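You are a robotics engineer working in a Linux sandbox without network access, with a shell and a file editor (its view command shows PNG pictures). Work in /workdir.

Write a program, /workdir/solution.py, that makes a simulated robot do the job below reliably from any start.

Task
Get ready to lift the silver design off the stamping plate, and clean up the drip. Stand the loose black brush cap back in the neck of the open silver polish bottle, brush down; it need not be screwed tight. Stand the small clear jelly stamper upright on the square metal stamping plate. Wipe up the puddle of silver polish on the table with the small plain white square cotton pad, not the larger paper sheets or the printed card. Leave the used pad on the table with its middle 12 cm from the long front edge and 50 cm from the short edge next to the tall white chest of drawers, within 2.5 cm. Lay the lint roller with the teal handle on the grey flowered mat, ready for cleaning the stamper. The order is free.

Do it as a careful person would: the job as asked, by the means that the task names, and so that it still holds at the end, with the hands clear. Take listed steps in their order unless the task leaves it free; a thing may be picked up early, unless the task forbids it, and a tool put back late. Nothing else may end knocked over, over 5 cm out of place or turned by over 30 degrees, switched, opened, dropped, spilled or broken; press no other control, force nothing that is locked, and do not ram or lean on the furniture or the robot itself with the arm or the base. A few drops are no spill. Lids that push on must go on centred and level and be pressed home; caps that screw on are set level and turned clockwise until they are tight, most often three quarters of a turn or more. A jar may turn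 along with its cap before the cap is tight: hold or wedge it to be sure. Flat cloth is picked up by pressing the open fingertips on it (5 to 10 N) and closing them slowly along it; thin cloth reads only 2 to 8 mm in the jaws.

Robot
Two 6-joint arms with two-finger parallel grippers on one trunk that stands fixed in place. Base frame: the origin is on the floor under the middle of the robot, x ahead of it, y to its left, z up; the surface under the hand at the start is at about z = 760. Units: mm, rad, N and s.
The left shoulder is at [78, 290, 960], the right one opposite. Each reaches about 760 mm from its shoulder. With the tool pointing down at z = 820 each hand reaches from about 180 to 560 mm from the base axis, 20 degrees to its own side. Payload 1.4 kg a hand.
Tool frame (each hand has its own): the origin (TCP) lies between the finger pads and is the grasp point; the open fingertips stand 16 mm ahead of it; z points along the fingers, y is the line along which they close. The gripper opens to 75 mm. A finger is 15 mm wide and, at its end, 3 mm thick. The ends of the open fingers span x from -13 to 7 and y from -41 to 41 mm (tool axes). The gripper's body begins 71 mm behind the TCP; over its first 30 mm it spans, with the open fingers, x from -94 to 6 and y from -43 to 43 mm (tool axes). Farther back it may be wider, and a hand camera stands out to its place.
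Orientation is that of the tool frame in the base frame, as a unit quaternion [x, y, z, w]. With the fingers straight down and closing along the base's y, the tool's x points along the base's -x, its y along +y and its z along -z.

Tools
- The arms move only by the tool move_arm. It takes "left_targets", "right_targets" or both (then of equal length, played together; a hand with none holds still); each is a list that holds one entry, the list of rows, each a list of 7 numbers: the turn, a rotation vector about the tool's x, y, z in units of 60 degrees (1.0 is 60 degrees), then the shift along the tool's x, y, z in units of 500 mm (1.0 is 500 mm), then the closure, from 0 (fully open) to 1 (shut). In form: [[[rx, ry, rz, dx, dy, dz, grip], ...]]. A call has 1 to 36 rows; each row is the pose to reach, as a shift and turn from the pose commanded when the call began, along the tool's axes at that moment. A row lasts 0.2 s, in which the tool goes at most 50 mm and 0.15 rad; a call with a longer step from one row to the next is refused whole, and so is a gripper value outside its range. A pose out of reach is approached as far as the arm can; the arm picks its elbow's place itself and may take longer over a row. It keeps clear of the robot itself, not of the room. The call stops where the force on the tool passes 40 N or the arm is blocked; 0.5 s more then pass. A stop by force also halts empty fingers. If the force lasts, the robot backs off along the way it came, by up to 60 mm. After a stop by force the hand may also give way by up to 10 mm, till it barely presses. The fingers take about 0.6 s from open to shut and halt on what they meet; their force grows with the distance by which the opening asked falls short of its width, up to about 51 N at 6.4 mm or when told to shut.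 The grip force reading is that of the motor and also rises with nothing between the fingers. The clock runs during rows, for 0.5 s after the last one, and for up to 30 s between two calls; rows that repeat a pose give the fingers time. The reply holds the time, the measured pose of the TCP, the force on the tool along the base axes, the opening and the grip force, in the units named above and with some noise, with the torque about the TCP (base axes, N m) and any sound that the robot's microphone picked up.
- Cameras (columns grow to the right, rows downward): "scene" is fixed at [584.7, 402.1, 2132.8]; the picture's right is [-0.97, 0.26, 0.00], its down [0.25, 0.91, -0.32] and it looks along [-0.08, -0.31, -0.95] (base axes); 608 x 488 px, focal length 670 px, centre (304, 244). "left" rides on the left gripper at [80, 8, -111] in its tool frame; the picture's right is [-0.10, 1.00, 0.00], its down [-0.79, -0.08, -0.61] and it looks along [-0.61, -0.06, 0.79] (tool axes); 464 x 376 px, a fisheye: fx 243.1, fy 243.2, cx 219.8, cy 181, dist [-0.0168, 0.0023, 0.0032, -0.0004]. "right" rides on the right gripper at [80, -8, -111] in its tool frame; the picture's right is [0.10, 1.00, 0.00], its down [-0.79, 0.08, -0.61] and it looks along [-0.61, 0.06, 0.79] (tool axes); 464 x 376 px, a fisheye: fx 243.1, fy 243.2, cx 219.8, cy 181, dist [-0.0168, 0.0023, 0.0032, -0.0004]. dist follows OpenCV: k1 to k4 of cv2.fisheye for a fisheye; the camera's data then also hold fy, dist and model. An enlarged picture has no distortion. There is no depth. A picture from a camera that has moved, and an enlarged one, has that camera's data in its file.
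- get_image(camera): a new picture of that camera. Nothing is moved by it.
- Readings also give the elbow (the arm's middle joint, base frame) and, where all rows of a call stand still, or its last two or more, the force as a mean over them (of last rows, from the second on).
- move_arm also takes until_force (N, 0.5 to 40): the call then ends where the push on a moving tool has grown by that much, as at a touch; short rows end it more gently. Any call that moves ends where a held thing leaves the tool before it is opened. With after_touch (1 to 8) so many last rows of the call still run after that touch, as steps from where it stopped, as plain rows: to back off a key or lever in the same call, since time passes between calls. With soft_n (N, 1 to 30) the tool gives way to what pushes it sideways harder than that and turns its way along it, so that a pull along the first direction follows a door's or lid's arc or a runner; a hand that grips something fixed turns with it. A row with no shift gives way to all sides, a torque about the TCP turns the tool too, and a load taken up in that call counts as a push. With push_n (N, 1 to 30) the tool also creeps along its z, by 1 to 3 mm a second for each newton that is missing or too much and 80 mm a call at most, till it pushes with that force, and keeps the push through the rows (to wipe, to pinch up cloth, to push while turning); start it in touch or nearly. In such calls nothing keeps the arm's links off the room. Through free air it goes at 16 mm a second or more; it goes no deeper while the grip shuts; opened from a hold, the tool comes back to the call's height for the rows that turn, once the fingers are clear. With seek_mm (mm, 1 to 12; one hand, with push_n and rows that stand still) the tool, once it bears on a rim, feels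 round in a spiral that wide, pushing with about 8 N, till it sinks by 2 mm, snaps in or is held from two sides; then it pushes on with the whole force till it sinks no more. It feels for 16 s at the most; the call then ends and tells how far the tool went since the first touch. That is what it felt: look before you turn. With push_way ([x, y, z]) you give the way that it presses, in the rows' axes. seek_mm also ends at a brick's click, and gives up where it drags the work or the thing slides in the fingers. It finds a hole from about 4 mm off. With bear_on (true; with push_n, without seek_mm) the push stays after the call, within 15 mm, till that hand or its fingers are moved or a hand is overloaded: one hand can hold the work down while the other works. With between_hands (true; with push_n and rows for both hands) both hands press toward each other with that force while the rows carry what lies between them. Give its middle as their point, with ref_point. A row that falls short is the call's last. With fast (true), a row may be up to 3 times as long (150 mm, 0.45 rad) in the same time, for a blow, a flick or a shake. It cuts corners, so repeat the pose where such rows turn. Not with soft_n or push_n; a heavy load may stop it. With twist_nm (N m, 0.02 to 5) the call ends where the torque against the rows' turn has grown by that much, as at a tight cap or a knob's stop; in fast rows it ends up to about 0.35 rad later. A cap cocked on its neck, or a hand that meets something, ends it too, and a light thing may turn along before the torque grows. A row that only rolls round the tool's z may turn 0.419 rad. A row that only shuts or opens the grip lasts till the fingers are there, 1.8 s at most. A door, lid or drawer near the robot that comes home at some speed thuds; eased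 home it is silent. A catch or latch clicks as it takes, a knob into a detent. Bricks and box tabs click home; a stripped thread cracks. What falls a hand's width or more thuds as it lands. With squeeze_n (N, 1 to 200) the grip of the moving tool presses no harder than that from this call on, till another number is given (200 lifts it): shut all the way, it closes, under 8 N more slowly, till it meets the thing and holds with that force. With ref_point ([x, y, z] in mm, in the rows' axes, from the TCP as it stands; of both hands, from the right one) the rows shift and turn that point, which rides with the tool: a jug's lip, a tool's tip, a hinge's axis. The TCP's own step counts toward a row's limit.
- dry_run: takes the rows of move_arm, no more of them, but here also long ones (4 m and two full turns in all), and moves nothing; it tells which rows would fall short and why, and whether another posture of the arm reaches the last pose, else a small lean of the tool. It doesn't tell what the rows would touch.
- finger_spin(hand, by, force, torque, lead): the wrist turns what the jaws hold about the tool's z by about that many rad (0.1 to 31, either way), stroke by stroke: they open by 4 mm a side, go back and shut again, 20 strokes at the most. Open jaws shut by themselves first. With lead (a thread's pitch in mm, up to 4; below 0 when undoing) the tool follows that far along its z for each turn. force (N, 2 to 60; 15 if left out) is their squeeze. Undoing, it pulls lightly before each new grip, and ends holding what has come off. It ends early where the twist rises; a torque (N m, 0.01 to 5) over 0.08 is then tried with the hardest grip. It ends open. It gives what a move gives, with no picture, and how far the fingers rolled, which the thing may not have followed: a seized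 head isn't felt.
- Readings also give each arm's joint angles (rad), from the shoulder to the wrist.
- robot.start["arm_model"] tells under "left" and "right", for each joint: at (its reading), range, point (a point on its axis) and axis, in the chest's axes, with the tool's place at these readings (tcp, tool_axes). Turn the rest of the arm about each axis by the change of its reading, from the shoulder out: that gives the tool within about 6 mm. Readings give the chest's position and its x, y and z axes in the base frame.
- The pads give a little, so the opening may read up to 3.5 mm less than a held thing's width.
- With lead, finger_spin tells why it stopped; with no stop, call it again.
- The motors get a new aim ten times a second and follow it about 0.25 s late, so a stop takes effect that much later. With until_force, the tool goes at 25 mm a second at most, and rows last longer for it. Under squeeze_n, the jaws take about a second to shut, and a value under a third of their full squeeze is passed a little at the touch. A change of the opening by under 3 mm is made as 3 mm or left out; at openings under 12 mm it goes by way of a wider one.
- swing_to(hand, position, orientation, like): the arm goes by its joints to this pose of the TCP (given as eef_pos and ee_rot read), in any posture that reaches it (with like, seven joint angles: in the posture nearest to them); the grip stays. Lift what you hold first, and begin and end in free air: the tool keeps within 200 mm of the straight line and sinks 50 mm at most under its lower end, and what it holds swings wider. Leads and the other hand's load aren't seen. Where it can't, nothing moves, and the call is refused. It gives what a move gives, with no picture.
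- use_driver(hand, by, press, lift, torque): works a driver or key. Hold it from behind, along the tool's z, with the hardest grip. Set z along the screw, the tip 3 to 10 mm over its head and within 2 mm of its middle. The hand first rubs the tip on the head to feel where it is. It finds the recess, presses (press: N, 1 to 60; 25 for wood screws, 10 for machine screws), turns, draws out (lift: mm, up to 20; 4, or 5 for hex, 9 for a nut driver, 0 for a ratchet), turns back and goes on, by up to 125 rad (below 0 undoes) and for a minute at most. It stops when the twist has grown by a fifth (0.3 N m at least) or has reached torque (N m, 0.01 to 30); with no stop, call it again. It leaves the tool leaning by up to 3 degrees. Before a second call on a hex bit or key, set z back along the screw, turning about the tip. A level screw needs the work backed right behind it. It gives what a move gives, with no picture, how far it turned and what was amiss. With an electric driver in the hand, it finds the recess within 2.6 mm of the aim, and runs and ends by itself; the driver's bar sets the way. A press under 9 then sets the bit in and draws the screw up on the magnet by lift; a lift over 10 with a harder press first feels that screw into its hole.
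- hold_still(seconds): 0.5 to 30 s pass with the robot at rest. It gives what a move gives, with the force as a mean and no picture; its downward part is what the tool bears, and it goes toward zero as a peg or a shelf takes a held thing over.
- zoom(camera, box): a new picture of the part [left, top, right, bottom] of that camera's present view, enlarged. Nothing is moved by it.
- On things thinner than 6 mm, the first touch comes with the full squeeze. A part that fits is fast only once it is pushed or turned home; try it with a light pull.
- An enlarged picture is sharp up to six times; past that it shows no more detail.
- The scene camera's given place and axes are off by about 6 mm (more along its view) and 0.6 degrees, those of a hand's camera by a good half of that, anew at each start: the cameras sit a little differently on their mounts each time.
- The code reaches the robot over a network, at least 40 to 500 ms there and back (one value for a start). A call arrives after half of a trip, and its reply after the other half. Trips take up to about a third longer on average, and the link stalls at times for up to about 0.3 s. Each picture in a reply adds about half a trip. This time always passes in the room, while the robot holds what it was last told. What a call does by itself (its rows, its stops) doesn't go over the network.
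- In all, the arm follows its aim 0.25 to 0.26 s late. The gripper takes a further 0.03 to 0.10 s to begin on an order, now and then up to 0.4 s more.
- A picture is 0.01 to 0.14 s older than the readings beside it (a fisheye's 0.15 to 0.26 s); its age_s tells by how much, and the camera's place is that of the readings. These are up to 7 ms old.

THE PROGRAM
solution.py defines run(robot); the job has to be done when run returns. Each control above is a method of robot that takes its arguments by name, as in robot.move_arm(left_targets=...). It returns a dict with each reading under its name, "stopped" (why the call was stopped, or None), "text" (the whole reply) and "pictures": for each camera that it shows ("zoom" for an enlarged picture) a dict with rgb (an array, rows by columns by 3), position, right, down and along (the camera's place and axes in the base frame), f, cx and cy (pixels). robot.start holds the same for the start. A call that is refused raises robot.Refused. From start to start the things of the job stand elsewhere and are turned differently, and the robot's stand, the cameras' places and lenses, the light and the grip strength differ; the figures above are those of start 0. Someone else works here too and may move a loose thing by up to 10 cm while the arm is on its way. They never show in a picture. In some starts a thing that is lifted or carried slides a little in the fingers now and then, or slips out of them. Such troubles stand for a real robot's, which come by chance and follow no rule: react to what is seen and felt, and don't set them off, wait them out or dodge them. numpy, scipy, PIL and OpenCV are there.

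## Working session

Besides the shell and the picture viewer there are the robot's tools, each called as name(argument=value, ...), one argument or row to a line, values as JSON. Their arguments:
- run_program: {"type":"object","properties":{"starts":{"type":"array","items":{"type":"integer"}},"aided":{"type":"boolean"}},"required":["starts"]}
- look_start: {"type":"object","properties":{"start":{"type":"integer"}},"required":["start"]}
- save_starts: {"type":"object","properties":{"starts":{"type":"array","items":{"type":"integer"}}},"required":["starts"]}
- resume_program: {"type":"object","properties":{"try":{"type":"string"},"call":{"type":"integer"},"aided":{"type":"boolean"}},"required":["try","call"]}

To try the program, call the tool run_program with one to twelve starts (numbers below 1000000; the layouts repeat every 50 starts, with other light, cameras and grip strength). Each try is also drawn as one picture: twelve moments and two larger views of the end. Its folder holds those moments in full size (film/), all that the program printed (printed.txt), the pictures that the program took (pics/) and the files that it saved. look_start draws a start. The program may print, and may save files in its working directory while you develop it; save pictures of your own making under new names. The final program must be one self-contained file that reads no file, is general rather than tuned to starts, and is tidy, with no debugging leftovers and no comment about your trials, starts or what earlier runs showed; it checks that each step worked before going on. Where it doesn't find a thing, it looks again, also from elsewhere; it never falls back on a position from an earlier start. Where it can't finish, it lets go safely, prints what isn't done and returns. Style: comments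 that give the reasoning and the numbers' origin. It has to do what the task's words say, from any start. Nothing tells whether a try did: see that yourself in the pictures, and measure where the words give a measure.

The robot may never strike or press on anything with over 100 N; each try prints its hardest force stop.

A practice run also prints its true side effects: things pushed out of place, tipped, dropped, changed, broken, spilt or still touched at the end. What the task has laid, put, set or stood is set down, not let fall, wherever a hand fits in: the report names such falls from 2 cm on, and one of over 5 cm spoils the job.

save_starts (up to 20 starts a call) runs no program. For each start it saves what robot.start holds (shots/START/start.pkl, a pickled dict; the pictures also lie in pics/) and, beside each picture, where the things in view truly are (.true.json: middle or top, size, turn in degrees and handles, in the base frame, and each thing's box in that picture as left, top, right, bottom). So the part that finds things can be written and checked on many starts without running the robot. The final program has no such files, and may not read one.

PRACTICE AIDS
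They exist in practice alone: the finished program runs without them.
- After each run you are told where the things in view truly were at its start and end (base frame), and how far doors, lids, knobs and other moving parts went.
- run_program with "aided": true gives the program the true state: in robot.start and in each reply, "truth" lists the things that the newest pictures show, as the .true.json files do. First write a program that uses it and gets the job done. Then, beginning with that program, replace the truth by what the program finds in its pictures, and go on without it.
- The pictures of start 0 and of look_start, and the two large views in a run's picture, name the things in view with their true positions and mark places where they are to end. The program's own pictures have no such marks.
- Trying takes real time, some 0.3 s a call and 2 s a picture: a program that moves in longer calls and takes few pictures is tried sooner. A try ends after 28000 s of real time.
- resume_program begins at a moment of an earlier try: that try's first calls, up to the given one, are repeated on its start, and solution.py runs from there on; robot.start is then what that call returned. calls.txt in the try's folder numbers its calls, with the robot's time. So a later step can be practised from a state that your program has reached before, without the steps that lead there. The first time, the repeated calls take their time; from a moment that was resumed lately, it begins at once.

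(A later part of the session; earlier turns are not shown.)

```bash
cd /workdir && cat src/b_outline.py src/c_arm.py
```

```text
# ---------------------------------------------------------------- outlines

class Edges:
    """The edges of a view, faint and strong alike, against which outlines are scored."""

    def __init__(self, view, blur):
        self.view = view
        shade = cv2.GaussianBlur(np.log(view.rgb.astype(np.float32) + 12), (0, 0), blur)
        gy, gx = np.gradient(shade * blur, axis=(0, 1))
        field = np.dstack([(gx * gx - gy * gy).mean(2), (2 * gx * gy).mean(2)])  # doubled angles
        energy = cv2.GaussianBlur((gx * gx + gy * gy).mean(2), (0, 0), 2 * blur)
        self.seen = seen = ndimage.minimum_filter(view.rgb.max(2), int(6 * blur)) > 0
        grain = 4 * np.percentile(energy[seen], 15) if seen.any() else 1.0
        self.field = field * (seen / (2 * energy + grain + 1e-4))[..., None].astype(np.float32)

    def along(self, line):
        """For lines (..., points, 3): about 1 where a piece follows an edge, -1 across one."""
        uv = self.view.pixels(line).astype(np.float32)
        t = unit(uv[..., 1:, :] - uv[..., :-1, :] + np.float32(1e-6))
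        middle = (uv[..., 1:, :] + uv[..., :-1, :]) / 2
        field = lookup(self.field, middle)
        return (t[..., 1] ** 2 - t[..., 0] ** 2) * field[..., 0] - 2 * t[..., 0] * t[..., 1] * field[..., 1]

    def score(self, lines):
        return np.concatenate([self.along(line) for line in lines], -1).mean(-1)


def lookup(image, uv):
    """Values of an image at any number of places; zero outside of it."""
    flat = uv.reshape(-1, 2).astype(np.float32)
    padded = np.pad(flat, ((0, 512 - len(flat) % 512), (0, 0))).reshape(-1, 512, 2)
    values = cv2.remap(image, padded, None, cv2.INTER_LINEAR)
    return values.reshape(-1, *image.shape[2:])[:len(flat)].reshape(uv.shape[:-1] + image.shape[2:])


def search(score, start, reach, step, halvings=0):
    """The parameters within reach of start that score best, on a grid and then on finer ones."""
    best, reach, step = (np.array(a, float) for a in (start, reach, step))
    counts = np.round(reach / step).astype(int)
    for _ in range(halvings + 1):
        tried = best + np.stack(combinations(*(np.arange(-n, n + 1) for n in counts)), -1) * step
        scores = np.concatenate([score(part) for part in np.array_split(tried, len(tried) // 3000 + 1)])
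        best, step, counts = tried[scores.argmax()], step / 2, np.minimum(counts, 2)
    return best, scores.max()


def arc(centre, axis, radius, eye, first=-np.pi, last=np.pi, count=33):
    """Part of a circle round an axis; the angles count from the side that faces the eye."""
    side = unit(np.cross(axis, eye - centre) + 1e-9)
    near = np.cross(side, axis)
    angles = np.linspace(first, last, count)[:, None]
    return centre[..., None, :] + radius * (np.cos(angles) * near[..., None, :] + np.sin(angles) * side[..., None, :])


def flanks(a, b, radius, eye, count=9):
    """The two straight outlines of a cylinder from a to b."""
    axis = unit(b - a)
    away = np.cross(axis, eye - a) + 1e-9
    distance = np.linalg.norm(away, axis=-1, keepdims=True)
    side, toward = away / distance, np.minimum(radius / distance, 1)
    line = a[..., None, :] + np.linspace(0, 1, count)[:, None] * (b - a)[..., None, :]
    return [line + radius * (toward * np.cross(side, axis) + s * np.sqrt(1 - toward ** 2) * side)[..., None, :]
            for s in (1, -1)]


def polyline(vertices, count):
    """Lines through vertices (..., n, 3), each side cut into count pieces."""
    return np.concatenate([np.linspace(vertices[..., i, :], vertices[..., i + 1, :], count, endpoint=False, axis=-2)
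                           for i in range(vertices.shape[-2] - 1)] + [vertices[..., -1:, :]], -2)


def disc(radius):
    return cv2.getStructuringElement(cv2.MORPH_ELLIPSE, (2 * int(radius) + 1,) * 2)


def broad(mask, radius):
    """The parts of a mask in which a disc of so many pixels fits."""
    return cv2.morphologyEx(np.uint8(mask), cv2.MORPH_OPEN, disc(radius)) > 0


class Plan(Edges):
    """Views from one place as one picture of a level rectangle, as if taken straight from above."""

    def __init__(self, views, centre, half, step, margin=0.0):
        self.points, self.step, self.z = grid(centre, np.add(half, margin), step), step, centre[2]
        eye = views[0].C
        cy, cx, f = (eye - self.points[0, 0]) / step + [0.5, 0.5, 0]
        super().__init__(View(dict(rgb=mosaic(views, self.points).astype(np.uint8), position=eye, right=[0, 1, 0],
                                   down=[1, 0, 0], along=-UP, f=f, cx=cx, cy=cy)), 1.2)
        shade, skip = np.log(grey(self.view.rgb) + 12), int(4 / step)
        coarse, rim = shade[::skip, ::skip], int(margin / 4) + 1
        ground = ndimage.percentile_filter(coarse[rim:-rim, rim:-rim], 30, 31)  # of the 12 cm around
        self.relief = shade - cv2.resize(np.pad(ground, rim, "edge"), tuple(self.view.size))

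    def blurred(self, image, mm):
        return cv2.GaussianBlur(np.float32(image), (0, 0), mm / self.step)

    def distance_to(self, mask):
        """A function that gives the level distance of points from a mask; large outside the plan."""
        nearness = np.maximum(100 - self.step * cv2.distanceTransform(np.uint8(~mask), cv2.DIST_L2, 5), 0)
        return lambda points: 100 - lookup(nearness, (points[..., 1::-1] - self.points[0, 0, 1::-1]) / self.step)

    def overhead(self, image, z):
        """An image of this plan, moved so that what is z high appears straight over its place."""
        zoom = self.zoom(z)
        warp = np.column_stack([zoom * np.eye(2), (1 - zoom) * self.view.centre])
        return cv2.warpAffine(image, warp, tuple(self.view.size), flags=cv2.INTER_LINEAR | cv2.WARP_INVERSE_MAP)

    def zoom(self, z):
        return (self.view.C[2] - self.z) / (self.view.C[2] - z)

    def scan(self, lines):
        """Scores at every place for an outline that is given round the origin, at about one height."""
        z = np.concatenate(lines)[:, 2].mean()
        ends = [polyline(line[:, 1::-1], 8) * self.zoom(z) / self.step for line in lines]
        t = unit(np.concatenate([np.diff(e, axis=0) for e in ends]) + 1e-9)
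        uv = np.round(np.concatenate([(e[1:] + e[:-1]) / 2 for e in ends])).astype(int)
        half, total = np.abs(uv).max(), 0
        for channel, weight in enumerate((t[:, 1] ** 2 - t[:, 0] ** 2, -2 * t[:, 0] * t[:, 1])):
            kernel = np.zeros((2 * half + 1,) * 2, np.float32)
            np.add.at(kernel, (uv[:, 1] + half, uv[:, 0] + half), weight / len(uv))
            total = total + cv2.filter2D(self.field[..., channel], -1, kernel, borderType=cv2.BORDER_CONSTANT)
        return self.overhead(total, z)


# ---------------------------------------------------------------- arms

# Joint ranges and link lengths as robot.start["arm_model"] gives them (its third joint is fixed).
LOW = np.array([-2.583, -1.536, 0.035, -1.536, 0.035, -2.059])
HIGH = np.array([3.019, 2.059, 3.054, 1.536, 3.107, 2.059])
UPPER_ARM, FOREARM, FOREARM_BEND = 264.0, np.hypot(60, 245), np.arctan2(60, 245)
WRIST_TO_TCP = np.array([44.0, 0.0, 166.3])
OPEN = 75.0
# A finger's outline as its camera sees it, in tool axes, with y counted from the pad.
FINGER = np.array([(-29, 0, -14), (-20.5, 0, 0), (-8, 0, 15.5), (6.5, 0, 15.5), (6.5, 1.9, 15.8), (6.5, 2.3, 15.2),
                   (6.5, 4.3, 4), (6.5, 6.4, -8), (6.5, 7.8, -16)])


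class Arm:
    """One arm. Poses given to it and by it are true ones, as the hand camera sees them on the mat.

    The readings differ from the truth mostly by a fixed offset of each joint. These offsets are
    fitted to all sightings so far; what is left of the last sighting is applied near to it.
    """

    # Expected sizes of: joint offsets, the shoulder's place, the links' sag.
    PRIOR = np.array([0.04] * 6 + [8.0] * 3 + [0.015] * 2)
    # A joint sticks till its aim is this far off (measured, and taken a little short).
    STICK = np.array([0.0045, 0.0105, 0.004, 0.002, 0.005, 0.004])

    def __init__(self, robot, side):
        self.robot, self.side = robot, side
        self.sign = 1.0 if side == "right" else -1.0
        self.shoulder = np.array([60.0, -300.0 * self.sign, 960.0])
        self.reply = robot.start
        self.aim = self.reading()
        self.closure = 0.0
        self.mat = None
        self.errors = np.zeros(len(self.PRIOR))
        self.sightings = []
        self.rest = None
        self.lens = View(robot.start["pictures"][side])
        p, R = self.reading()
        self.mount = R.T @ (self.lens.C - p), R.T @ self.lens.R

    # -- readings and kinematics

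    def reading(self):
        return (np.array(self.reply[self.side + "_eef_pos"], float),
                Rotation.from_quat(self.reply[self.side + "_ee_rot"]).as_matrix())

    def joints(self):
        return np.delete(self.reply[self.side + "_joint angles"], 2)

    def width(self):
        return self.reply[self.side + "_width"]

    def links(self, q):
        """Shoulder, elbow, both wrist points, and the tool's place and axes, for joint angles."""
        R = turn(2, self.sign * q[..., 0])
        points = [self.shoulder + R @ [20.0, 0, 0]]
        for joint, link in ((1, [0, 0, UPPER_ARM]), (2, [-60.0, 0, 245]), (3, [0, 0, 74.0])):
            R = R @ turn(1, q[..., joint])
            points.append(points[-1] + R @ link)
        R = R @ turn(0, self.sign * (q[..., 4] - np.pi / 2)) @ turn(2, self.sign * q[..., 5])
        return (*points, points[-1] + R @ WRIST_TO_TCP, R)

    def forward(self, q):
        return self.links(q)[4:]

    def inverse(self, p, R):
        """Joint angles (elbow up) for tool poses, and by how much the arm could stretch farther."""
        x, z = R[..., 0], R[..., 2]
        wrist = p - R @ WRIST_TO_TCP - self.shoulder
        azimuth = np.arctan2(wrist[..., 1], wrist[..., 0])
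        out, side = heading(azimuth), heading(azimuth + np.pi / 2)
        pitch = np.arctan2((z * out).sum(-1), z[..., 2]) % (2 * np.pi)
        r = (wrist * out).sum(-1) - 20 - 74 * np.sin(pitch)
        h = wrist[..., 2] - 74 * np.cos(pitch)
        span = np.hypot(r, h)
        bend = np.arccos(np.clip((span ** 2 - UPPER_ARM ** 2 - FOREARM ** 2) / (2 * UPPER_ARM * FOREARM), -1, 1))
        lift = np.arctan2(r, h) - np.arctan2(FOREARM * np.sin(bend), UPPER_ARM + FOREARM * np.cos(bend))
        x0 = np.cos(pitch)[..., None] * out - np.sin(pitch)[..., None] * UP
        roll = np.arctan2((x * np.cross(z, x0)).sum(-1), (x * x0).sum(-1))
        yaw = -np.arcsin(np.clip((z * side).sum(-1), -1, 1))
        elbow = bend + FOREARM_BEND
        q = [self.sign * azimuth, lift, elbow, pitch - lift - elbow, np.pi / 2 + self.sign * yaw, self.sign * roll]
        return np.stack(q, -1), UPPER_ARM + FOREARM - span

    def _offsets(self, q, errors):
        sag = np.zeros_like(q)
        forearm = np.sin(q[..., 1] + q[..., 2] - FOREARM_BEND)
        sag[..., 1] = errors[9] * (np.sin(q[..., 1]) + forearm / 2)
        sag[..., 2] = errors[10] * forearm
        return errors[:6] + sag

    def _modelled(self, q, errors):
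        p, R = self.forward(q + self._offsets(q, errors))
        return p + errors[6:9], R

    def _leftover(self, q):
        if self.rest is None:
            return np.zeros(6)
        near, rest = self.rest
        return np.exp(-np.sum((q - near) ** 2, -1) / 0.25)[..., None] * rest

    def true_pose(self, q):
        p, R = self._modelled(q, self.errors)
        rest = self._leftover(q)
        return p + rest[..., :3], spin(rest[..., 3:]) @ R

    def pose(self):
        return self.true_pose(self.inverse(*self.reading())[0])

    def solve(self, p, R):
        """The joint readings at which the tool truly has a pose, and the reach to spare."""
        p = p - self.errors[6:9]
        q, _ = self.inverse(p, R)
        rest = self._leftover(q - self._offsets(q, self.errors))
        q, spare = self.inverse(p - rest[..., :3], spin(-rest[..., 3:]) @ R)
        q = q - self._offsets(q, self.errors)
        bend = q[..., 2] - FOREARM_BEND  # the controller, too, must take the elbow for bent
        return q, np.minimum(spare, (UPPER_ARM + FOREARM) * bend * np.abs(bend) / 8)

    # -- the hand camera

    def _camera(self, p, R):
        return p + R @ self.mount[0], R @ self.mount[1]

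    def find_fingers(self):
        """Corrects the camera's place on the hand by the outlines of the open fingers."""
        p, R = self.pose()
        view = self.enlarged(p + np.array([[6, 39, 15], [6, -39, 15]]) @ R.T, 14).placed(*self.mount)
        finger = polyline(FINGER, 4) + [0, self.width() / 2, 0]
        offset = np.zeros(3)
        for blur, reach, step, halvings in ((3, 12, 1, 0), (1.2, 1, 0.25, 1)):
            edges = Edges(view, blur)
            offset, score = search(lambda v: edges.score([v[:, None] + finger * [1, s, 1] for s in (1, -1)]),
                                   offset, [reach] * 3, [step] * 3, halvings)
        if score > 0.55:
            self.mount = self.mount[0] - offset, self.mount[1]
        return score > 0.55

    def camera(self):
        return self.lens.placed(*self._camera(*self.pose()))

    def picture(self):
        picture = self.robot.get_image(camera=self.side)["pictures"][self.side]
        return View(picture).placed(*self._camera(*self.pose()))

    def enlarged(self, points, margin=8):
        """An enlarged picture of the part of the view that holds the points."""
        camera = self.camera()
        uv = camera.pixels(points)
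        half = max((np.ptp(uv, axis=0) / 2).max() + margin, 40)
        middle = (uv.min(0) + uv.max(0)) / 2
        box = np.concatenate([np.maximum(middle - half, 0), np.minimum(middle + half, camera.size)])
        if (box[2:] - box[:2]).min() < 20:
            raise Trouble("the place to look at is out of the hand camera's view")
        view = View(self.robot.zoom(camera=self.side, box=box.tolist())["pictures"]["zoom"])
        return view.placed(camera.C, camera.R)

    def locate(self):
        """Finds the hand's true pose over the mat. Returns the picture, or None if it did not."""
        self.reply = self.robot.hold_still(seconds=0.5)
        picture = self.picture()
        view = self.mat.locate(picture, 12) if self.sightings else None
        view = view or self.mat.locate(picture, 36)  # 6 degrees and 20 mm at the worst
        if view is None:
            return None
        q = self.inverse(*self.reading())[0]
        self.sightings = [s for s in self.sightings if np.abs(s[0] - q).max() > 0.04] + [(q, view.C, view.R)]
        qs, Cs, Rs = map(np.array, zip(*self.sightings))

        def misses(errors):  # the joints' play is about 1.5 mm and 0.3 degrees
            C, R = self._camera(*self._modelled(qs, errors))
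            turns = rotvec(R @ Rs.transpose(0, 2, 1))
            return np.concatenate([(C - Cs).ravel() / 1.5, turns.ravel() / 0.005, errors / self.PRIOR])

        self.errors = least_squares(misses, self.errors, x_scale=self.PRIOR, loss="soft_l1", f_scale=2).x
        R = view.R @ self.mount[1].T
        p_model, R_model = self._modelled(q, self.errors)
        self.rest = q, np.concatenate([view.C - R @ self.mount[0] - p_model, rotvec(R @ R_model.T)])
        return view

    # -- motion

    def play(self, poses, opening=None, **options):
        """Sends poses (as the readings count them), a row each. Returns why it stopped, or None."""
        if opening is not None:
            self.closure = float(np.clip(1 - opening / OPEN, 0, 1))
        for first in range(0, len(poses), 36):
            p0, R0 = self.aim
            part = poses[first:first + 36]
            rows = [[*(rotvec(R0.T @ R) / (np.pi / 3)), *(R0.T @ (p - p0) / 500), self.closure] for p, R in part]
            self.reply = self.robot.move_arm(**{self.side + "_targets": [np.array(rows).tolist()]}, **options)
            self.aim = part[-1]
            if self.reply["stopped"] or "push_n" in options:  # the controller has changed its aim
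                self.aim = self.reading()
            if self.reply["stopped"]:
                return self.reply["stopped"]
        return None

    def rows(self, stations, step):
        """Poses along straight lines in joint space, from the present aim through the stations."""
        poses, q0 = [], self.inverse(*self.aim)[0]
        for q1 in stations:
            p, R = self.forward(np.linspace(q0, q1, 21))
            longest = max(np.linalg.norm(np.diff(p, axis=0), axis=1).max() / step,
                          np.linalg.norm(rotvec(R[1:] @ R[:-1].transpose(0, 2, 1)), axis=1).max() / 0.13)
            count = max(1, int(np.ceil(20 * longest)))
            poses += zip(*self.forward(np.linspace(q0, q1, count + 1)[1:]))
            q0 = q1
        return poses

    def swing(self, stations, step=40, opening=None):
        """A move through free air that ends with a dying wiggle.

        The wiggle frees the joints of their friction's lag (up to 10 mm), so that the arm rests
        where it is aimed.
        """
        wiggle = np.array([1, 1, -1, 1.5, 1.5, 1.5]) * 0.014
        ending = [np.clip(stations[-1] + a * wiggle, LOW, HIGH) for a in (1, -0.8, 0.6, -0.4, 0.2, 0)]
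        poses = self.rows(stations, step) + [self.forward(q) for q in ending]
        stop = self.play(poses, opening)
        if stop:
            raise Trouble(f"the {self.side} arm was stopped: {stop}")
        self.aim = self.reading()

    def shift(self, p, R, step=12, opening=None, **options):
        """Goes straight to a true pose near by. Each joint's aim leads it by as much as it sticks."""
        p0, R0 = self.pose()
        now, aim = self.inverse(*self.reading())[0], self.inverse(*self.aim)[0]
        parts = np.linspace(0, 1, int(np.linalg.norm(p - p0) // 20) + 2)[:, None]
        q, _ = self.solve(p0 + parts * (p - p0), spin(parts * rotvec(R @ R0.T)) @ R0)
        way = np.clip(np.diff(q, axis=0) / 0.0015, -1, 1)
        lead = way * np.clip(np.sign(way) * (aim - now), self.STICK, 2.5 * self.STICK)
        stations = now + q - q[0] + np.vstack([lead[:1], lead])
        stations = np.clip(stations, LOW + 0.005, HIGH - 0.005)
        stations[:, 2] = np.maximum(stations[:, 2], FOREARM_BEND + 0.08)
        return self.play(self.rows(stations, step), opening, **options)

    def settle(self, p, R, within, tries=6, look=True):
        """Corrects by sight till the tool is within so many mm of a pose. Returns the distance."""
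        for attempt in range(tries + 1):
            if look:
                self.locate()
            here, axes = self.pose()
            miss = max(np.linalg.norm(here - p), 40 * np.linalg.norm(rotvec(axes @ R.T)))
            if miss < within or attempt == tries:
                return miss
            stop = self.shift(p, R)
            if stop:
                raise Trouble(f"the {self.side} arm was stopped: {stop}")

    def jaws(self, opening, **options):
        self.play([self.aim] * 3, opening, **options)
        return self.width()
```

```bash
cd /workdir && cat src/d_plan.py src/e_things.py
```

```text
# ---------------------------------------------------------------- planning

def hand_shape(arm, opening):
    """The hand as balls (x, y, z, radius) in tool axes; from its description and side views."""
    balls = []
    for z, back, thick in ((15.5, -9, 3), (9, -14, 3.5), (2, -19, 4.5), (-6, -25, 6), (-14, -30, 9.5),
                           (-23, -37, 13), (-33, -47, 17.5), (-45, -63, 23), (-57, -86, 28)):
        for x in np.linspace(6.5, back, int((6.5 - back) / 10) + 2):
            for y in (opening / 2, opening / 2 + thick):
                balls += [(x, y, z, 0), (x, -y, z, 0)]
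    for x in np.linspace(-2, -89, 6):
        for y in np.linspace(-1, 1, 6):
            balls += [(x, y * max(38, opening / 2 + 21), -69, 9), (x, y * 38, -86, 9)]
    balls += [(-44, 0, -110, 34), (-44, 0, -135, 34), (-44, 0, -165, 40), (-44, 0, -200, 40), (-85, 0, -103, 16)]
    x, y, z = arm.mount[0]
    balls += [(rod, y, z - 12, 7) for rod in range(-10, 80, 10)] + [(x + 7.5, y, z - 10, 18)]
    return np.array(balls, float)


# An obstacle is a pair: a function that gives the level distance of points from it, and its top.
TABLE = (lambda points: np.zeros(points.shape[:-1]), MAT_Z)


def block(x, radius, top, half=(0, 0), ahead=0.0):
    """An obstacle at a thing's place: a rectangle, so far ahead along its heading, with a rim."""
    R = turn(2, x[2] if len(x) > 2 else 0.0)[:2, :2]

    def distance(points):
        local = (points[..., :2] - x[:2]) @ R - [ahead, 0]
        return np.linalg.norm(np.maximum(np.abs(local) - half, 0), axis=-1) - radius

    return distance, top


def clearance(balls, p, R, obstacles):
    """For each pose, the least gap between balls that ride with it and the obstacles."""
    points = p[:, None] + balls[:, :3] @ R.transpose(0, 2, 1)
    radii = np.broadcast_to(balls[:, 3], points.shape[:2])
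    gaps = np.full(radii.shape, 40.0)
    for distance, top in obstacles:
        low = points[..., 2] - radii < top + 40
        gap = np.hypot(np.maximum(distance(points[low]), 0), np.maximum(points[low][:, 2] - top, 0)) - radii[low]
        gaps[low] = np.minimum(gaps[low], gap)
    return gaps.min(1)


def raised(arm, p, height, plumb=10.0):
    """A place over p: straight up at first, then also a little nearer, for the reach's sake."""
    return p + height * UP - 0.25 * max(height - plumb, 0) * unit((p - arm.shoulder) * [1, 1, 0])


def stretch(arm, p, R, plumb=10.0):
    """How near poses and the way down to them are to the arm's limits; infinite beyond them."""
    cost = 0.0
    for place in (p, raised(arm, p, max(45, plumb), plumb)):
        q, spare = arm.solve(place, R)
        room = np.minimum(q - LOW, HIGH - q).min(-1)
        near = np.exp(-np.abs(spare) / 7) + np.exp(-np.abs(room) / 0.06)
        cost = cost + np.where((spare > 2) & (room > 0.02), near, np.inf)
    return cost


def crowding(arm, p, R, opening, obstacles, plumb=10.0):
    """How near the hand comes to things, at poses and on the way down; infinite where it touches."""
    balls = hand_shape(arm, opening)
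    gaps = [clearance(balls, raised(arm, p, height, plumb), R, obstacles) for height in (0, 12, 28)]
    gap = np.min(gaps + [clearance(balls[balls[:, 2] < -20], p, R, [TABLE])], 0)
    return np.where(gap > 1.5, 3 * np.exp(-np.abs(gap) / 5), np.inf)


def cheapest(cost, further):
    """The least of cost + further(indices) and its index; further is slow, and never below 0."""
    order = np.argsort(cost)[:min(np.isfinite(cost).sum(), 12000)]
    best = (np.inf, 0)
    for first in range(0, len(order), 400):
        part = order[first:first + 400]
        if cost[part[0]] > best[0]:
            break
        total = cost[part] + further(part)
        best = min(best, (total.min(), part[total.argmin()]))
    return best


def grasp_axes(axis, across, pitch, roll):
    """Tool axes for holding a rod: the fingers close across it and point pitch off its axis.

    They come from the side opposite to across, rolled about the axis; the hand's body lies over
    the end to which the axis points, its camera over the other.
    """
    inward = np.cos(roll)[:, None] * across + np.sin(roll)[:, None] * np.cross(axis, across)
    z = np.cos(pitch)[:, None] * axis + np.sin(pitch)[:, None] * inward
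    x = np.cos(pitch)[:, None] * inward - np.sin(pitch)[:, None] * axis
    return np.stack([x, np.cross(z, x), z], -1)


# ---------------------------------------------------------------- the things' shapes

def lifted(x, z):
    return np.stack([x[..., 0], x[..., 1], z + 0 * x[..., 0]], -1)


class Shape:
    """A kind of thing, known by its outline. Its place is x, y and, unless it is round, a heading.

    The least scores lie between those of the real thing and of the best look-alike on this table.
    """

    headings = ()

    def __init__(self, name, least, least_close):
        self.name, self.least, self.least_close = name, least, least_close

    def blocks(self, x):
        return []

    def fit(self, view, x, reach, edges=None):
        """The place within reach mm of x that fits a view best, and its score."""
        size = np.linalg.norm(lifted(x, MAT_Z) - view.C) / view.f[0]  # mm a pixel
        scale = np.array([1, 1, 1 / self.radius])[:len(x)]
        coarse = max(0.8, reach / 8)
        for blur, step, halvings in ((max(coarse / size, 1.2), coarse, 0), (1.3, coarse / 2, 2)):
            seen = edges or Edges(view, blur)
            x, score = search(lambda x: seen.score(self.lines(x, view.C)), x,
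                              np.minimum(reach, [99, 99, 6 * step][:len(x)]) * scale, step * scale, halvings)
            reach = 2 * step
        return x, score

    def find(self, plan, count=8):
        """The likeliest places in a plan, with their scores, the best first."""
        maps, cue = np.array(self.scans(plan)), self.cue(plan)
        scores, found = maps.max(0) + cue, []
        for _ in range(count):
            row, column = k = np.unravel_index(scores.argmax(), scores.shape)
            cv2.circle(scores, (int(column), int(row)), int(6 / plan.step), -9.0, -1)
            start = np.append(plan.points[k][:2], self.headings[maps[:, row, column].argmax():][:1])
            x, score = self.fit(plan.view, start, 0.8, plan)
            found.append((x, self.judge(plan, x, score + cue[k])))
        return sorted(found, key=lambda f: -f[1])

    def scans(self, plan):
        return [plan.scan(self.lines(np.array([0, 0, angle]), 1e4 * UP)) for angle in self.headings]

    def cue(self, plan):
        """A map of what speaks against a place apart from its outline; 0 where nothing does."""
        return np.zeros_like(plan.relief)

    def judge(self, plan, x, score):
        return score


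class Upright(Shape):
    """A round thing that stands; its rings are (radius, z)."""

    def __init__(self, name, least, least_close, rings, tiers):
        super().__init__(name, least, least_close)
        self.rings, self.tiers = rings, tiers
        self.radius = max(radius for radius, _ in rings)

    def blocks(self, x):
        return [block(x, radius, top) for radius, top in self.tiers]

    def lines(self, x, eye):
        return [arc(lifted(x, z), UP, radius, eye) for radius, z in self.rings]

    def scans(self, plan):
        return [np.mean([plan.scan([ring]) for ring in self.lines(np.zeros(2), np.array([1.0, 0, 1e4]))], 0)]


class Stamper(Upright):
    def cue(self, plan):
        """Its rings are faint, but its head is milky: nothing in it is as dark as the bare mat."""
        darkest = cv2.erode(plan.blurred(plan.relief, 1.0), disc(10 / plan.step))
        return plan.overhead(np.clip(darkest, 0, 0.2), 812.0) - 0.2


class Square(Shape):
    headings = np.radians(np.arange(0, 90, 3.0))

    def __init__(self, name, least, least_close, side, z):
        super().__init__(name, least, least_close)
        self.radius, self.z = side / 2, z

    def lines(self, x, eye):
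        out = [heading(x[..., 2] + k * np.pi / 2)[..., None, :] * self.radius for k in range(5)]
        middle = lifted(x, self.z)[..., None, :]
        return [middle + out[k] + np.linspace(-0.9, 0.9, 21)[:, None] * out[k + 1] for k in range(4)]


class Plate(Square):
    def cue(self, plan):
        """A sheet's corner has two of its sides, but is plain; the plate is etched all over."""
        detail = np.abs(plan.blurred(plan.relief, 0.4) - plan.blurred(plan.relief, 1.0))
        busy = np.minimum(plan.blurred(np.minimum(detail, 0.04), 3) / 0.02, 1)
        return 0.8 * (plan.blurred(busy, 12) - 1)


CAP_RADIUS, CAP_LENGTH, BRUSH_END = 8.15, 32.0, 61.0  # the last counts from the cap's top


def cap_lines(top, axis, eye):
    """The outline of the cap and its stem; axis points from its top to the brush."""
    mouth = top + CAP_LENGTH * axis
    return [*flanks(top, mouth, CAP_RADIUS, eye, 17), arc(top + 0.8 * axis, axis, 8.0, eye, 1.2, 5.08, 11),
            arc(mouth, axis, CAP_RADIUS, eye, -1.3, 1.3, 11), *flanks(mouth + 3 * axis, mouth + 16 * axis, 2.0, eye, 6)]


class LyingCap(Shape):
    """Its place is that of the middle of its body, which is black and has no pattern."""

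    headings = np.radians(np.arange(0, 360, 6.0))
    radius, z = CAP_LENGTH / 2, MAT_Z + 9

    def lines(self, x, eye):
        axis = heading(x[..., 2])
        return cap_lines(lifted(x, self.z) - self.radius * axis, axis, eye)

    def blocks(self, x):
        return [block(x, 0, self.z + CAP_RADIUS, (self.radius, CAP_RADIUS))]

    def cue(self, plan):
        dark = plan.blurred(plan.relief < -0.35, 4)
        return plan.overhead(np.minimum(dark, 0.6), self.z) - 0.6

    def judge(self, plan, x, score):
        along = plan.along(grid(lifted(x, self.z + 3), (13, 6), 1.0, x[2]).transpose(1, 0, 2))
        return score + along.mean() + 2 * np.minimum(along, 0).mean()  # its shading runs lengthwise


class Roller(Shape):
    """Its heading points from the handle to the roll; its place is where the two meet."""

    radius, z = 106.5, TABLE_Z + 23
    ROLL_RADIUS, ROLL_END = 23.0, 103.0
    HANDLE = ((-104, 7.0), (-88, 11.0), (-60, 10.4), (-14, 7.6))  # place along it, radius

    def lines(self, x, eye):
        middle, axis = lifted(x, self.z), heading(x[..., 2])
        side = unit(np.cross(axis, eye - middle))[..., None, :]
        places = np.linspace(-104, -14, 25)[:, None]
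        spine = middle[..., None, :] + places * axis[..., None, :]
        radii = np.interp(places, *zip(*self.HANDLE))
        ends = [middle + s * axis for s in (2.0, self.ROLL_END)]
        return [spine + radii * side, spine - radii * side, arc(middle - 106 * axis, axis, 5.5, eye, 1.6, 4.7, 5),
                *flanks(*ends, self.ROLL_RADIUS, eye, 13),
                *(arc(end, axis, self.ROLL_RADIUS, eye, -1.3, 1.3, 15) for end in ends)]

    def blocks(self, x):
        return [block(x, 0, self.z + 23, (56, self.ROLL_RADIUS), 50), block(x, 0, self.z + 11, (53, 11), -53)]

    def find(self, plan, count=8):
        """Tries each long teal patch as the handle, either way round."""
        hue, saturation, _ = cv2.split(cv2.cvtColor(cv2.GaussianBlur(plan.view.rgb, (0, 0), 1), cv2.COLOR_RGB2HSV))
        teal = plan.overhead(np.uint8((np.abs(hue - 94.0) < 14) & (saturation > 75)), self.z)
        labels, count = ndimage.label(broad(teal, 3 / plan.step))
        found = []
        for label in range(1, count + 1):
            xy = plan.points[labels == label][:, :2]
            _, spread, (along, _) = np.linalg.svd(xy - xy.mean(0), full_matrices=False)
            length, width = np.sqrt(12 / len(xy)) * spread
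            if 70 < length < 135 and 12 < width < 32:
                for axis in (along, -along):
                    start = xy.mean(0) + axis * ((xy - xy.mean(0)) @ axis).min() + self.radius * axis
                    found.append(self.fit(plan.view, np.append(start, np.arctan2(axis[1], axis[0])), 8))
        return sorted(found, key=lambda f: -f[1])


NECK_Z, SEATED_Z = 808.5, 834.2  # the bottle's rim, and the top of the cap in its place
BODY = [(12.75, 787), (13.75, 762.25)]
BOTTLE = Upright("the open bottle", 0.42, 0.3, [(4.125, NECK_Z), (5.625, NECK_Z)] + BODY, [(14, 795), (7, NECK_Z)])
CAPPED = Upright("the capped bottle", 0.42, 0.3, [(8.0, SEATED_Z - 0.8)] + BODY, [(14, 795), (8.2, SEATED_Z)])
STAMPER = Stamper("the stamper", 0.27, 0.2, [(14.9, 761.5), (16.7, 799.5), (16.6, 804.25), (13.1, 816)], [(17, 819)])
NAIL_STAND = Upright("a nail stand", 0.42, 0.3, [(15.85, 762), (11.25, 762)], [(17, 796)])
PLATE = Plate("the plate", 0.3, 0.3, 59.4, MAT_Z + 1)
PAD = Square("the cotton pad", 0.7, 0.3, 55, TABLE_Z + 2)
CAP = LyingCap("the brush cap", 0.55, 0.25)
ROLLER = Roller("the lint roller", 0.55, 0.25)
```

```bash
cd /workdir && cat src/f_survey.py dev.py data.py t18.py tools.py show.py
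```

```text
# ---------------------------------------------------------------- the table as a whole

def best_place(shape, plan, allowed=lambda x: True):
    """Where a plan shows a thing, or None."""
    for x, score in shape.find(plan, 12):
        if score > shape.least and allowed(x):
            rivals = (NAIL_STAND, BOTTLE, CAPPED) if shape is STAMPER else ()  # their rings are like its own
            if all(rival.fit(plan.view, x, 6, plan)[1] < max(0.5, 1.3 * score) for rival in rivals):
                return x
    return None


class Survey:
    """What the scene camera shows while the arms are parked."""

    def __init__(self, mat, bottle):
        self.mat = mat
        mat.refresh()
        self.half = np.abs(mat.outline() - mat.centre).max(0)[:2]
        self.near = Plan(mat.views, mat.centre, self.half, 0.4, 25)
        middle, half = at_height(mat.centre + [-130, 40, 0], TABLE_Z), (320, 500)
        self.wide = Plan(mat.scene.cover(corners(middle, half), 0.9), middle, half, 1.0)
        self._around = None
        self.places = {BOTTLE: best_place(BOTTLE, self.near)}
        if self.places[BOTTLE] is None and bottle is not None:
            self.places[CAPPED] = best_place(CAPPED, self.near, lambda x: np.linalg.norm(x - bottle) < 120)
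        self.places[PLATE] = best_place(PLATE, self.near, lambda x: self.on_mat(lifted(x, MAT_Z), 36))
        self.places[CAP] = best_place(CAP, self.near) if self[CAPPED] is None else None
        self.places[STAMPER] = best_place(STAMPER, self.near)
        self.places[ROLLER] = best_place(ROLLER, self.wide)
        self.places[PAD] = best_place(PAD, self.wide, lambda x: not self.on_mat(lifted(x, MAT_Z), 0))
        known = [x[:2] for x in (self[BOTTLE], self[CAPPED], self[STAMPER]) if x is not None]
        self.stands = [x for x, score in NAIL_STAND.find(self.near) if score > NAIL_STAND.least
                       and all(np.linalg.norm(x - other) > 20 for other in known)]
        self.clutter = self._clutter()

    def __getitem__(self, shape):
        return self.places.get(shape)

    def on_mat(self, points, margin):
        return (np.abs(self.mat.local(points)) < MAT_HALF - margin).all(-1)

    def around(self):
        """A sharp plan that also takes in the table round the mat."""
        if self._around is None:
            views = self.mat.scene.cover(self.mat.outline(125), 0.4)
            self._around = Plan(views, self.mat.centre, self.half + 125, 0.4)
        return self._around

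    def obstacles(self, without=None):
        things = [(shape, x) for shape, x in self.places.items() if x is not None and shape is not without]
        return [b for shape, x in things + [(NAIL_STAND, x) for x in self.stands] for b in shape.blocks(x)] + self.clutter

    def _clutter(self):
        """Whatever has sharp edges beside and behind the mat, taken as tall as it might be for its width."""
        plan = self.wide
        shade = np.log(plan.view.rgb + 12.0)
        sharp = np.linalg.norm(plan.blurred(shade, 0.9) - plan.blurred(shade, 2.5), axis=2) > 0.05
        sharp &= ndimage.minimum_filter(plan.seen, 15) & ~self.on_mat(plan.points, -9)
        sharp &= self.mat.local(plan.points)[..., 0] > -MAT_HALF[0] - 10
        for shape, x in self.places.items():
            for distance, _ in shape.blocks(x) if x is not None else ():
                sharp &= distance(plan.points) > 20
        mask = ndimage.binary_fill_holes(cv2.morphologyEx(np.uint8(broad(sharp, 1)), cv2.MORPH_CLOSE, disc(3)))
        mask &= ~self.on_mat(plan.points, -9)
        return [(plan.distance_to(broad(mask, width / 2)), TABLE_Z + height) for width, height in ((4, 15), (22, 72), (58, 180))]

    def bare_mat(self):
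        """A function that tells how far points lie inside the part of the mat on which nothing is."""
        plan = self.near
        taken = broad(plan.blurred(plan.relief, 1.0) > 0.3, 9 / plan.step)  # sheets and cards
        taken |= ~self.on_mat(plan.points, 0) | ~plan.seen
        things = self.obstacles(ROLLER)
        if self[PLATE] is not None:
            things.append(block(self[PLATE], 0, MAT_Z, (30, 30)))
        for distance, _ in things:
            taken |= distance(plan.points) < 1
        inside = plan.distance_to(taken)
        return lambda points: inside(points) * self.on_mat(points, 0)

    def puddles(self):
        """The patches of polish on the bare table, as their points, the largest first.

        Silver is hardly darker than the table, but bluer by about 8 per cent, also in a shadow.
        """
        plan = self.wide
        shade = np.log(plan.view.rgb + 12.0)
        tint = plan.blurred(shade[..., 2] - shade[..., 0], 1.5)
        tint -= cv2.resize(ndimage.median_filter(tint[::5, ::5], 19), tuple(plan.view.size))
        bare = ndimage.minimum_filter(plan.seen, 15) & (self.mat.local(plan.points)[..., 0] < -MAT_HALF[0] - 10)
        things = self.obstacles() + ([] if self[PAD] is None else [block(self[PAD], 0, TABLE_Z, (27, 27))])
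        for distance, _ in things:
            bare &= distance(plan.points) > 5
        labels, _ = ndimage.label(broad((tint > 0.035) & bare, 2))
        found = []
        for label, box in enumerate(ndimage.find_objects(labels), 1):
            around = tuple(slice(max(side.start - 8, 0), side.stop + 8) for side in box)
            patch = labels[around] == label
            plain = np.abs(plan.relief[around][cv2.dilate(np.uint8(patch), disc(7)) > 0]) < 0.4
            if patch.sum() > 40 and max(patch.shape) < 120 and plain.mean() > 0.95 and tint[around][patch].max() < 0.2:
                found.append(plan.points[around][patch])
        return sorted(found, key=len, reverse=True)


def table_edge(views, start, out, half):
    """A point of the table's edge and its outward direction, or None.

    It is sought along rays from start outward, up to half to either side. The wooden floor beyond
    the edge is far redder than the table; a shadow's edge makes no such step.
    """
    side, offsets, reach = np.cross(UP, out), np.arange(-half, half + 1, 3.0), np.arange(320.0)
    rgb = mosaic(views, start + offsets[:, None, None] * side + reach[:, None] * out)
    shade = np.log(rgb + 12)
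    step = ndimage.gaussian_filter(shade[..., 0] - shade[..., 2], (0.7, 3), order=(0, 1))
    step *= ndimage.minimum_filter1d(rgb.max(2), 17, axis=1) > 0
    first = (step > 0.015).argmax(1)
    k, rise = peak(np.where(np.abs(reach - first[:, None] - 5) <= 8, step, 0))
    offsets, k = offsets[rise > 0.02], k[rise > 0.02]
    if len(k) < 10:
        return None
    fit = least_squares(lambda v: v[0] + v[1] * offsets - k, [np.median(k), 0], loss="cauchy", f_scale=2, x_scale=[1, 0.01])
    good = np.abs(fit.fun) < 3
    if good.sum() < max(10, 0.6 * len(k)) or abs(fit.x[1]) > 0.2:
        return None
    middle = offsets[good].mean()
    return start + middle * side + (fit.x[0] + fit.x[1] * middle) * out, unit(out - fit.x[1] * side)
"""development helpers: build, record and replay"""
import glob,pickle,os,json,numpy as np
from PIL import Image
def source(): return ''.join(open(f).read() for f in sorted(glob.glob('/workdir/src/*.py')))
def load():
    import types,sys
    open('/tmp/built_%d.py'%os.getpid(),'w').write(source())
    m=types.ModuleType('main');exec(compile(source(),'/tmp/built_%d.py'%os.getpid(),'exec'),m.__dict__);return m
def strip(r):
    r=dict(r);r['pictures']={k:{a:b for a,b in v.items() if a!='rgb'} for k,v in r.get('pictures',{}).items()};return r
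class Rec:
    def __init__(s,robot):
        if 'scene' not in robot.start.get('pictures',{}) or 'left' not in robot.start['pictures']:
            st=dict(robot.hold_still(seconds=.5));st['pictures']={c:robot.get_image(camera=c)['pictures'][c] for c in ('scene','left','right')};robot.start=st
        s.r=robot;s.start=robot.start;s.Refused=robot.Refused;s.f=open('calls.pkl','wb');pickle.dump(('start',{},strip(robot.start)),s.f);s.n=0;s.last=robot.start
    def __getattr__(s,name):
        def call(**kw):
            r=getattr(s.r,name)(**kw);s.n+=1;s.last=r;pickle.dump((name,kw,strip(r)),s.f);s.f.flush();return r
        return call
def calls(run):
    out=[];f=open(f'/workdir/runs/{run}/calls.pkl','rb')
    while True:
        try: out.append(pickle.load(f))
        except EOFError: return out
_idx={}
def index(run,C):
    if run not in _idx:
        fs=sorted((f for f in os.listdir(f'/workdir/runs/{run}/pics') if f.endswith('.png') and f[0].isdigit()),key=lambda f:int(f.split('_')[0]))
        nums=sorted({int(f.split('_')[0]) for f in fs})
        ns=[n for n,c in enumerate(C) if c[2]['pictures']]
        _idx[run]=dict(zip(ns,nums))
    return _idx[run]
def reply(run,n,C=None):
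    C=C or calls(run);r=dict(C[n][2]);i=index(run,C)
    r['pictures']={k:dict(v,rgb=np.array(Image.open(f'/workdir/runs/{run}/pics/{i[n]:03d}_{k}.png').convert('RGB'))) for k,v in r['pictures'].items()};return r
def rgb(run,n,C=None): return list(reply(run,n,C)['pictures'].values())[0]['rgb']
class End(BaseException): pass
class Replay:
    class Refused(Exception): pass
    def __init__(s,run): s.run=run;s.C=calls(run);s.n=0;s.start=s.last=reply(run,0,s.C)
    def __getattr__(s,name):
        def call(**kw):
            s.n+=1
            if s.n>=len(s.C) or s.C[s.n][0]!=name: raise End(s.n,name)
            s.last=reply(s.run,s.n,s.C);return s.last
        return call
def things(r):
    T={}
    for o in r['truth']:
        if o['name']=='polish brush cap' and 'polish brush cap' in T and o['tilt']<30: continue
        T[o['name']]=o
    return T
def keep(tag,view,**extra):
    with open('views.pkl','ab') as f: pickle.dump((tag,dict(view.__dict__),extra),f)
def views(run,M):
    out=[];f=open(f'/workdir/runs/{run}/views.pkl','rb')
    while True:
        try: t,d,e=pickle.load(f)
        except EOFError: return out
        v=M.View.__new__(M.View);v.__dict__.update(d);v.tag=t;v.extra=e;out.append(v)
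from tools import *
import dev,sys,glob,time;M=dev.load();globals().update({k:v for k,v in M.__dict__.items() if not k.startswith('__')})
from tools import tile
np.set_printoptions(precision=2,suppress=True,linewidth=170)
RUNS=[f'026_start{s}' for s in (0,2,3,5,7,10,11,14,17,23,25,28)]+['019_start8','016_start1','016_start4','019_start27']
def load(run):
    V=dev.views(run,M);e=[v for v in V if v.tag=='mat'][0].extra;c=e['centre'];s=int(run.split('start')[1]);T={}
    for cam in ['scene','left','right']:
        for o in json.load(open(f'/workdir/shots/{s}/pics/000_{cam}.true.json'))['things']:
            if o['name']=='polish brush cap' and o['tilt']<30: continue
            T[o['name']]=o
    m=np.array(T['flowered work mat']['centre'])
    W=lambda p: c+turn(2,e['yaw'])@(np.array(p,float)-m)
    return V,c,e['yaw'],T,m,W
def tag(V,*t): return [v for v in V if v.tag in t]
def label(im,s): im=np.ascontiguousarray(im);cv2.putText(im,str(s),(3,14),0,.45,(255,255,0));return im
from data import *
class Sc:
    def __init__(s,V): s.V=V
    def cover(s,o,step): return tag(s.V,'wide','front') if step>.6 else tag(s.V,'mat')
def fake(run):
    V,c,yaw,T,m,W=load(run)
    mat=Mat.__new__(Mat);mat.centre=c;mat.yaw=yaw;mat.views=tag(V,'mat');mat.scene=Sc(V);mat.refresh=lambda:None
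    return mat,V,c,yaw,T,m,W
if __name__=='__main__':
  ims=[]
  for run in RUNS[:12]:
    mat,V,c,yaw,T,m,W=fake(run);t=time.time()
    S=Survey(mat,None);P=S.puddles()
    e=table_edge(tag(V,'wide'),W(m+[-220,-300,-1]),np.array([-1.,0,0]),150)
    print(run[9:],[k.name for k,v in S.places.items() if v is None],len(S.stands),[(len(p),(p.mean(0)-c)[:2].round().tolist()) for p in P],e and (((e[0]-c)@turn(2,yaw))[0].round(1),round(np.degrees(np.arctan2(-e[1][1],-e[1][0])-yaw),1)),f'{time.time()-t:.0f}s')
    if run in (RUNS[0],RUNS[8],RUNS[9],RUNS[11]):
        im=bright(S.wide.view.rgb,.8).astype(float)
        for d,top in S.obstacles(): k=d(S.wide.points)<=0.01;im[k]=im[k]*.6+.4*np.array([0,255,0] if top<780 else [255,160,0] if top<840 else [255,0,0])
        k=S.bare_mat()(S.wide.points)>4;im[k]=im[k]*.6+[0,0,100]
        ims.append(cv2.resize(im.astype(np.uint8),None,fx=.6,fy=.6,interpolation=cv2.INTER_AREA))
  save('v/a.png',tile(ims,2))
import json,pickle,numpy as np,cv2
from PIL import Image
def truth(s):
    return json.load(open(f'shots/{s}/pics/000_scene.true.json'))['things']
def start(s):
    return pickle.load(open(f'shots/{s}/start.pkl','rb'))
def grid(ims,cols):
    h=max(i.shape[0] for i in ims);w=max(i.shape[1] for i in ims)
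    rows=(len(ims)+cols-1)//cols
    out=np.zeros((rows*h,cols*w,3),np.uint8)
    for k,i in enumerate(ims):
        if i.ndim==2: i=np.dstack([i]*3)
        out[(k//cols)*h:(k//cols)*h+i.shape[0],(k%cols)*w:(k%cols)*w+i.shape[1]]=i
    return out
def save(p,a): Image.fromarray(np.ascontiguousarray(a)).save(p)

def plot(series,w=600,h=200,title=''):
    """series: list of y arrays or (x,y)"""
    im=np.full((h,w,3),255,np.uint8);S=[(np.arange(len(s)),np.array(s,float)) if not isinstance(s,tuple) else s for s in series]
    xs=np.concatenate([s[0] for s in S]);ys=np.concatenate([s[1] for s in S]);x0,x1,y0,y1=np.nanmin(xs),np.nanmax(xs),np.nanmin(ys),np.nanmax(ys)
    for (x,y),c in zip(S,[(0,0,0),(255,0,0),(0,160,0),(0,0,255),(255,128,0),(160,0,160)]):
        k=np.isfinite(y);P=np.stack([5+(x[k]-x0)/(x1-x0+1e-9)*(w-10),h-5-(y[k]-y0)/(y1-y0+1e-9)*(h-20)],1)
        cv2.polylines(im,[np.int32(P*16)],False,c,1,cv2.LINE_AA,4)
    cv2.putText(im,f'{title} y {y0:.3g}..{y1:.3g}',(3,11),0,.4,(0,0,0),1);cv2.rectangle(im,(0,0),(w-1,h-1),(180,180,180));return im

def draw(view,lines,im=None,col=(255,0,0),scale=2):
    im=cv2.resize(view.rgb,None,fx=scale,fy=scale,interpolation=cv2.INTER_CUBIC) if im is None else im
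    for l in lines:
        for u in (view.pixels(l).reshape(-1,2)+.5)*scale-.5:
            if np.abs(u).max()<5000: cv2.circle(im,tuple(int(x) for x in np.round(u*16)),16,col,-1,cv2.LINE_AA,4)
    return im
def mk(M,d):
    v=M.View.__new__(M.View);v.__dict__.update(d);return v
def bright(im,g=.6): return np.uint8(255*(im/255.)**g)
tile=grid
import os
if os.path.exists('/workdir/v/a.png') and os.getcwd()=='/workdir': os.remove('/workdir/v/a.png')
from tools import *
import dev,sys,re;M=dev.load()
ims=[];size=int(sys.argv[2]);cols=int(sys.argv[3])
for run in sys.argv[4:]:
    for v in dev.views(run,M):
        if re.fullmatch(sys.argv[1],v.tag):
            im=cv2.resize(bright(v.rgb,.8),(size,size*v.rgb.shape[0]//v.rgb.shape[1]),interpolation=cv2.INTER_AREA);cv2.putText(im,run.split('start')[1]+' '+v.tag,(3,14),0,.45,(255,255,0));ims.append(im)
print(len(ims));save('v/a.png',tile(ims,cols))
```

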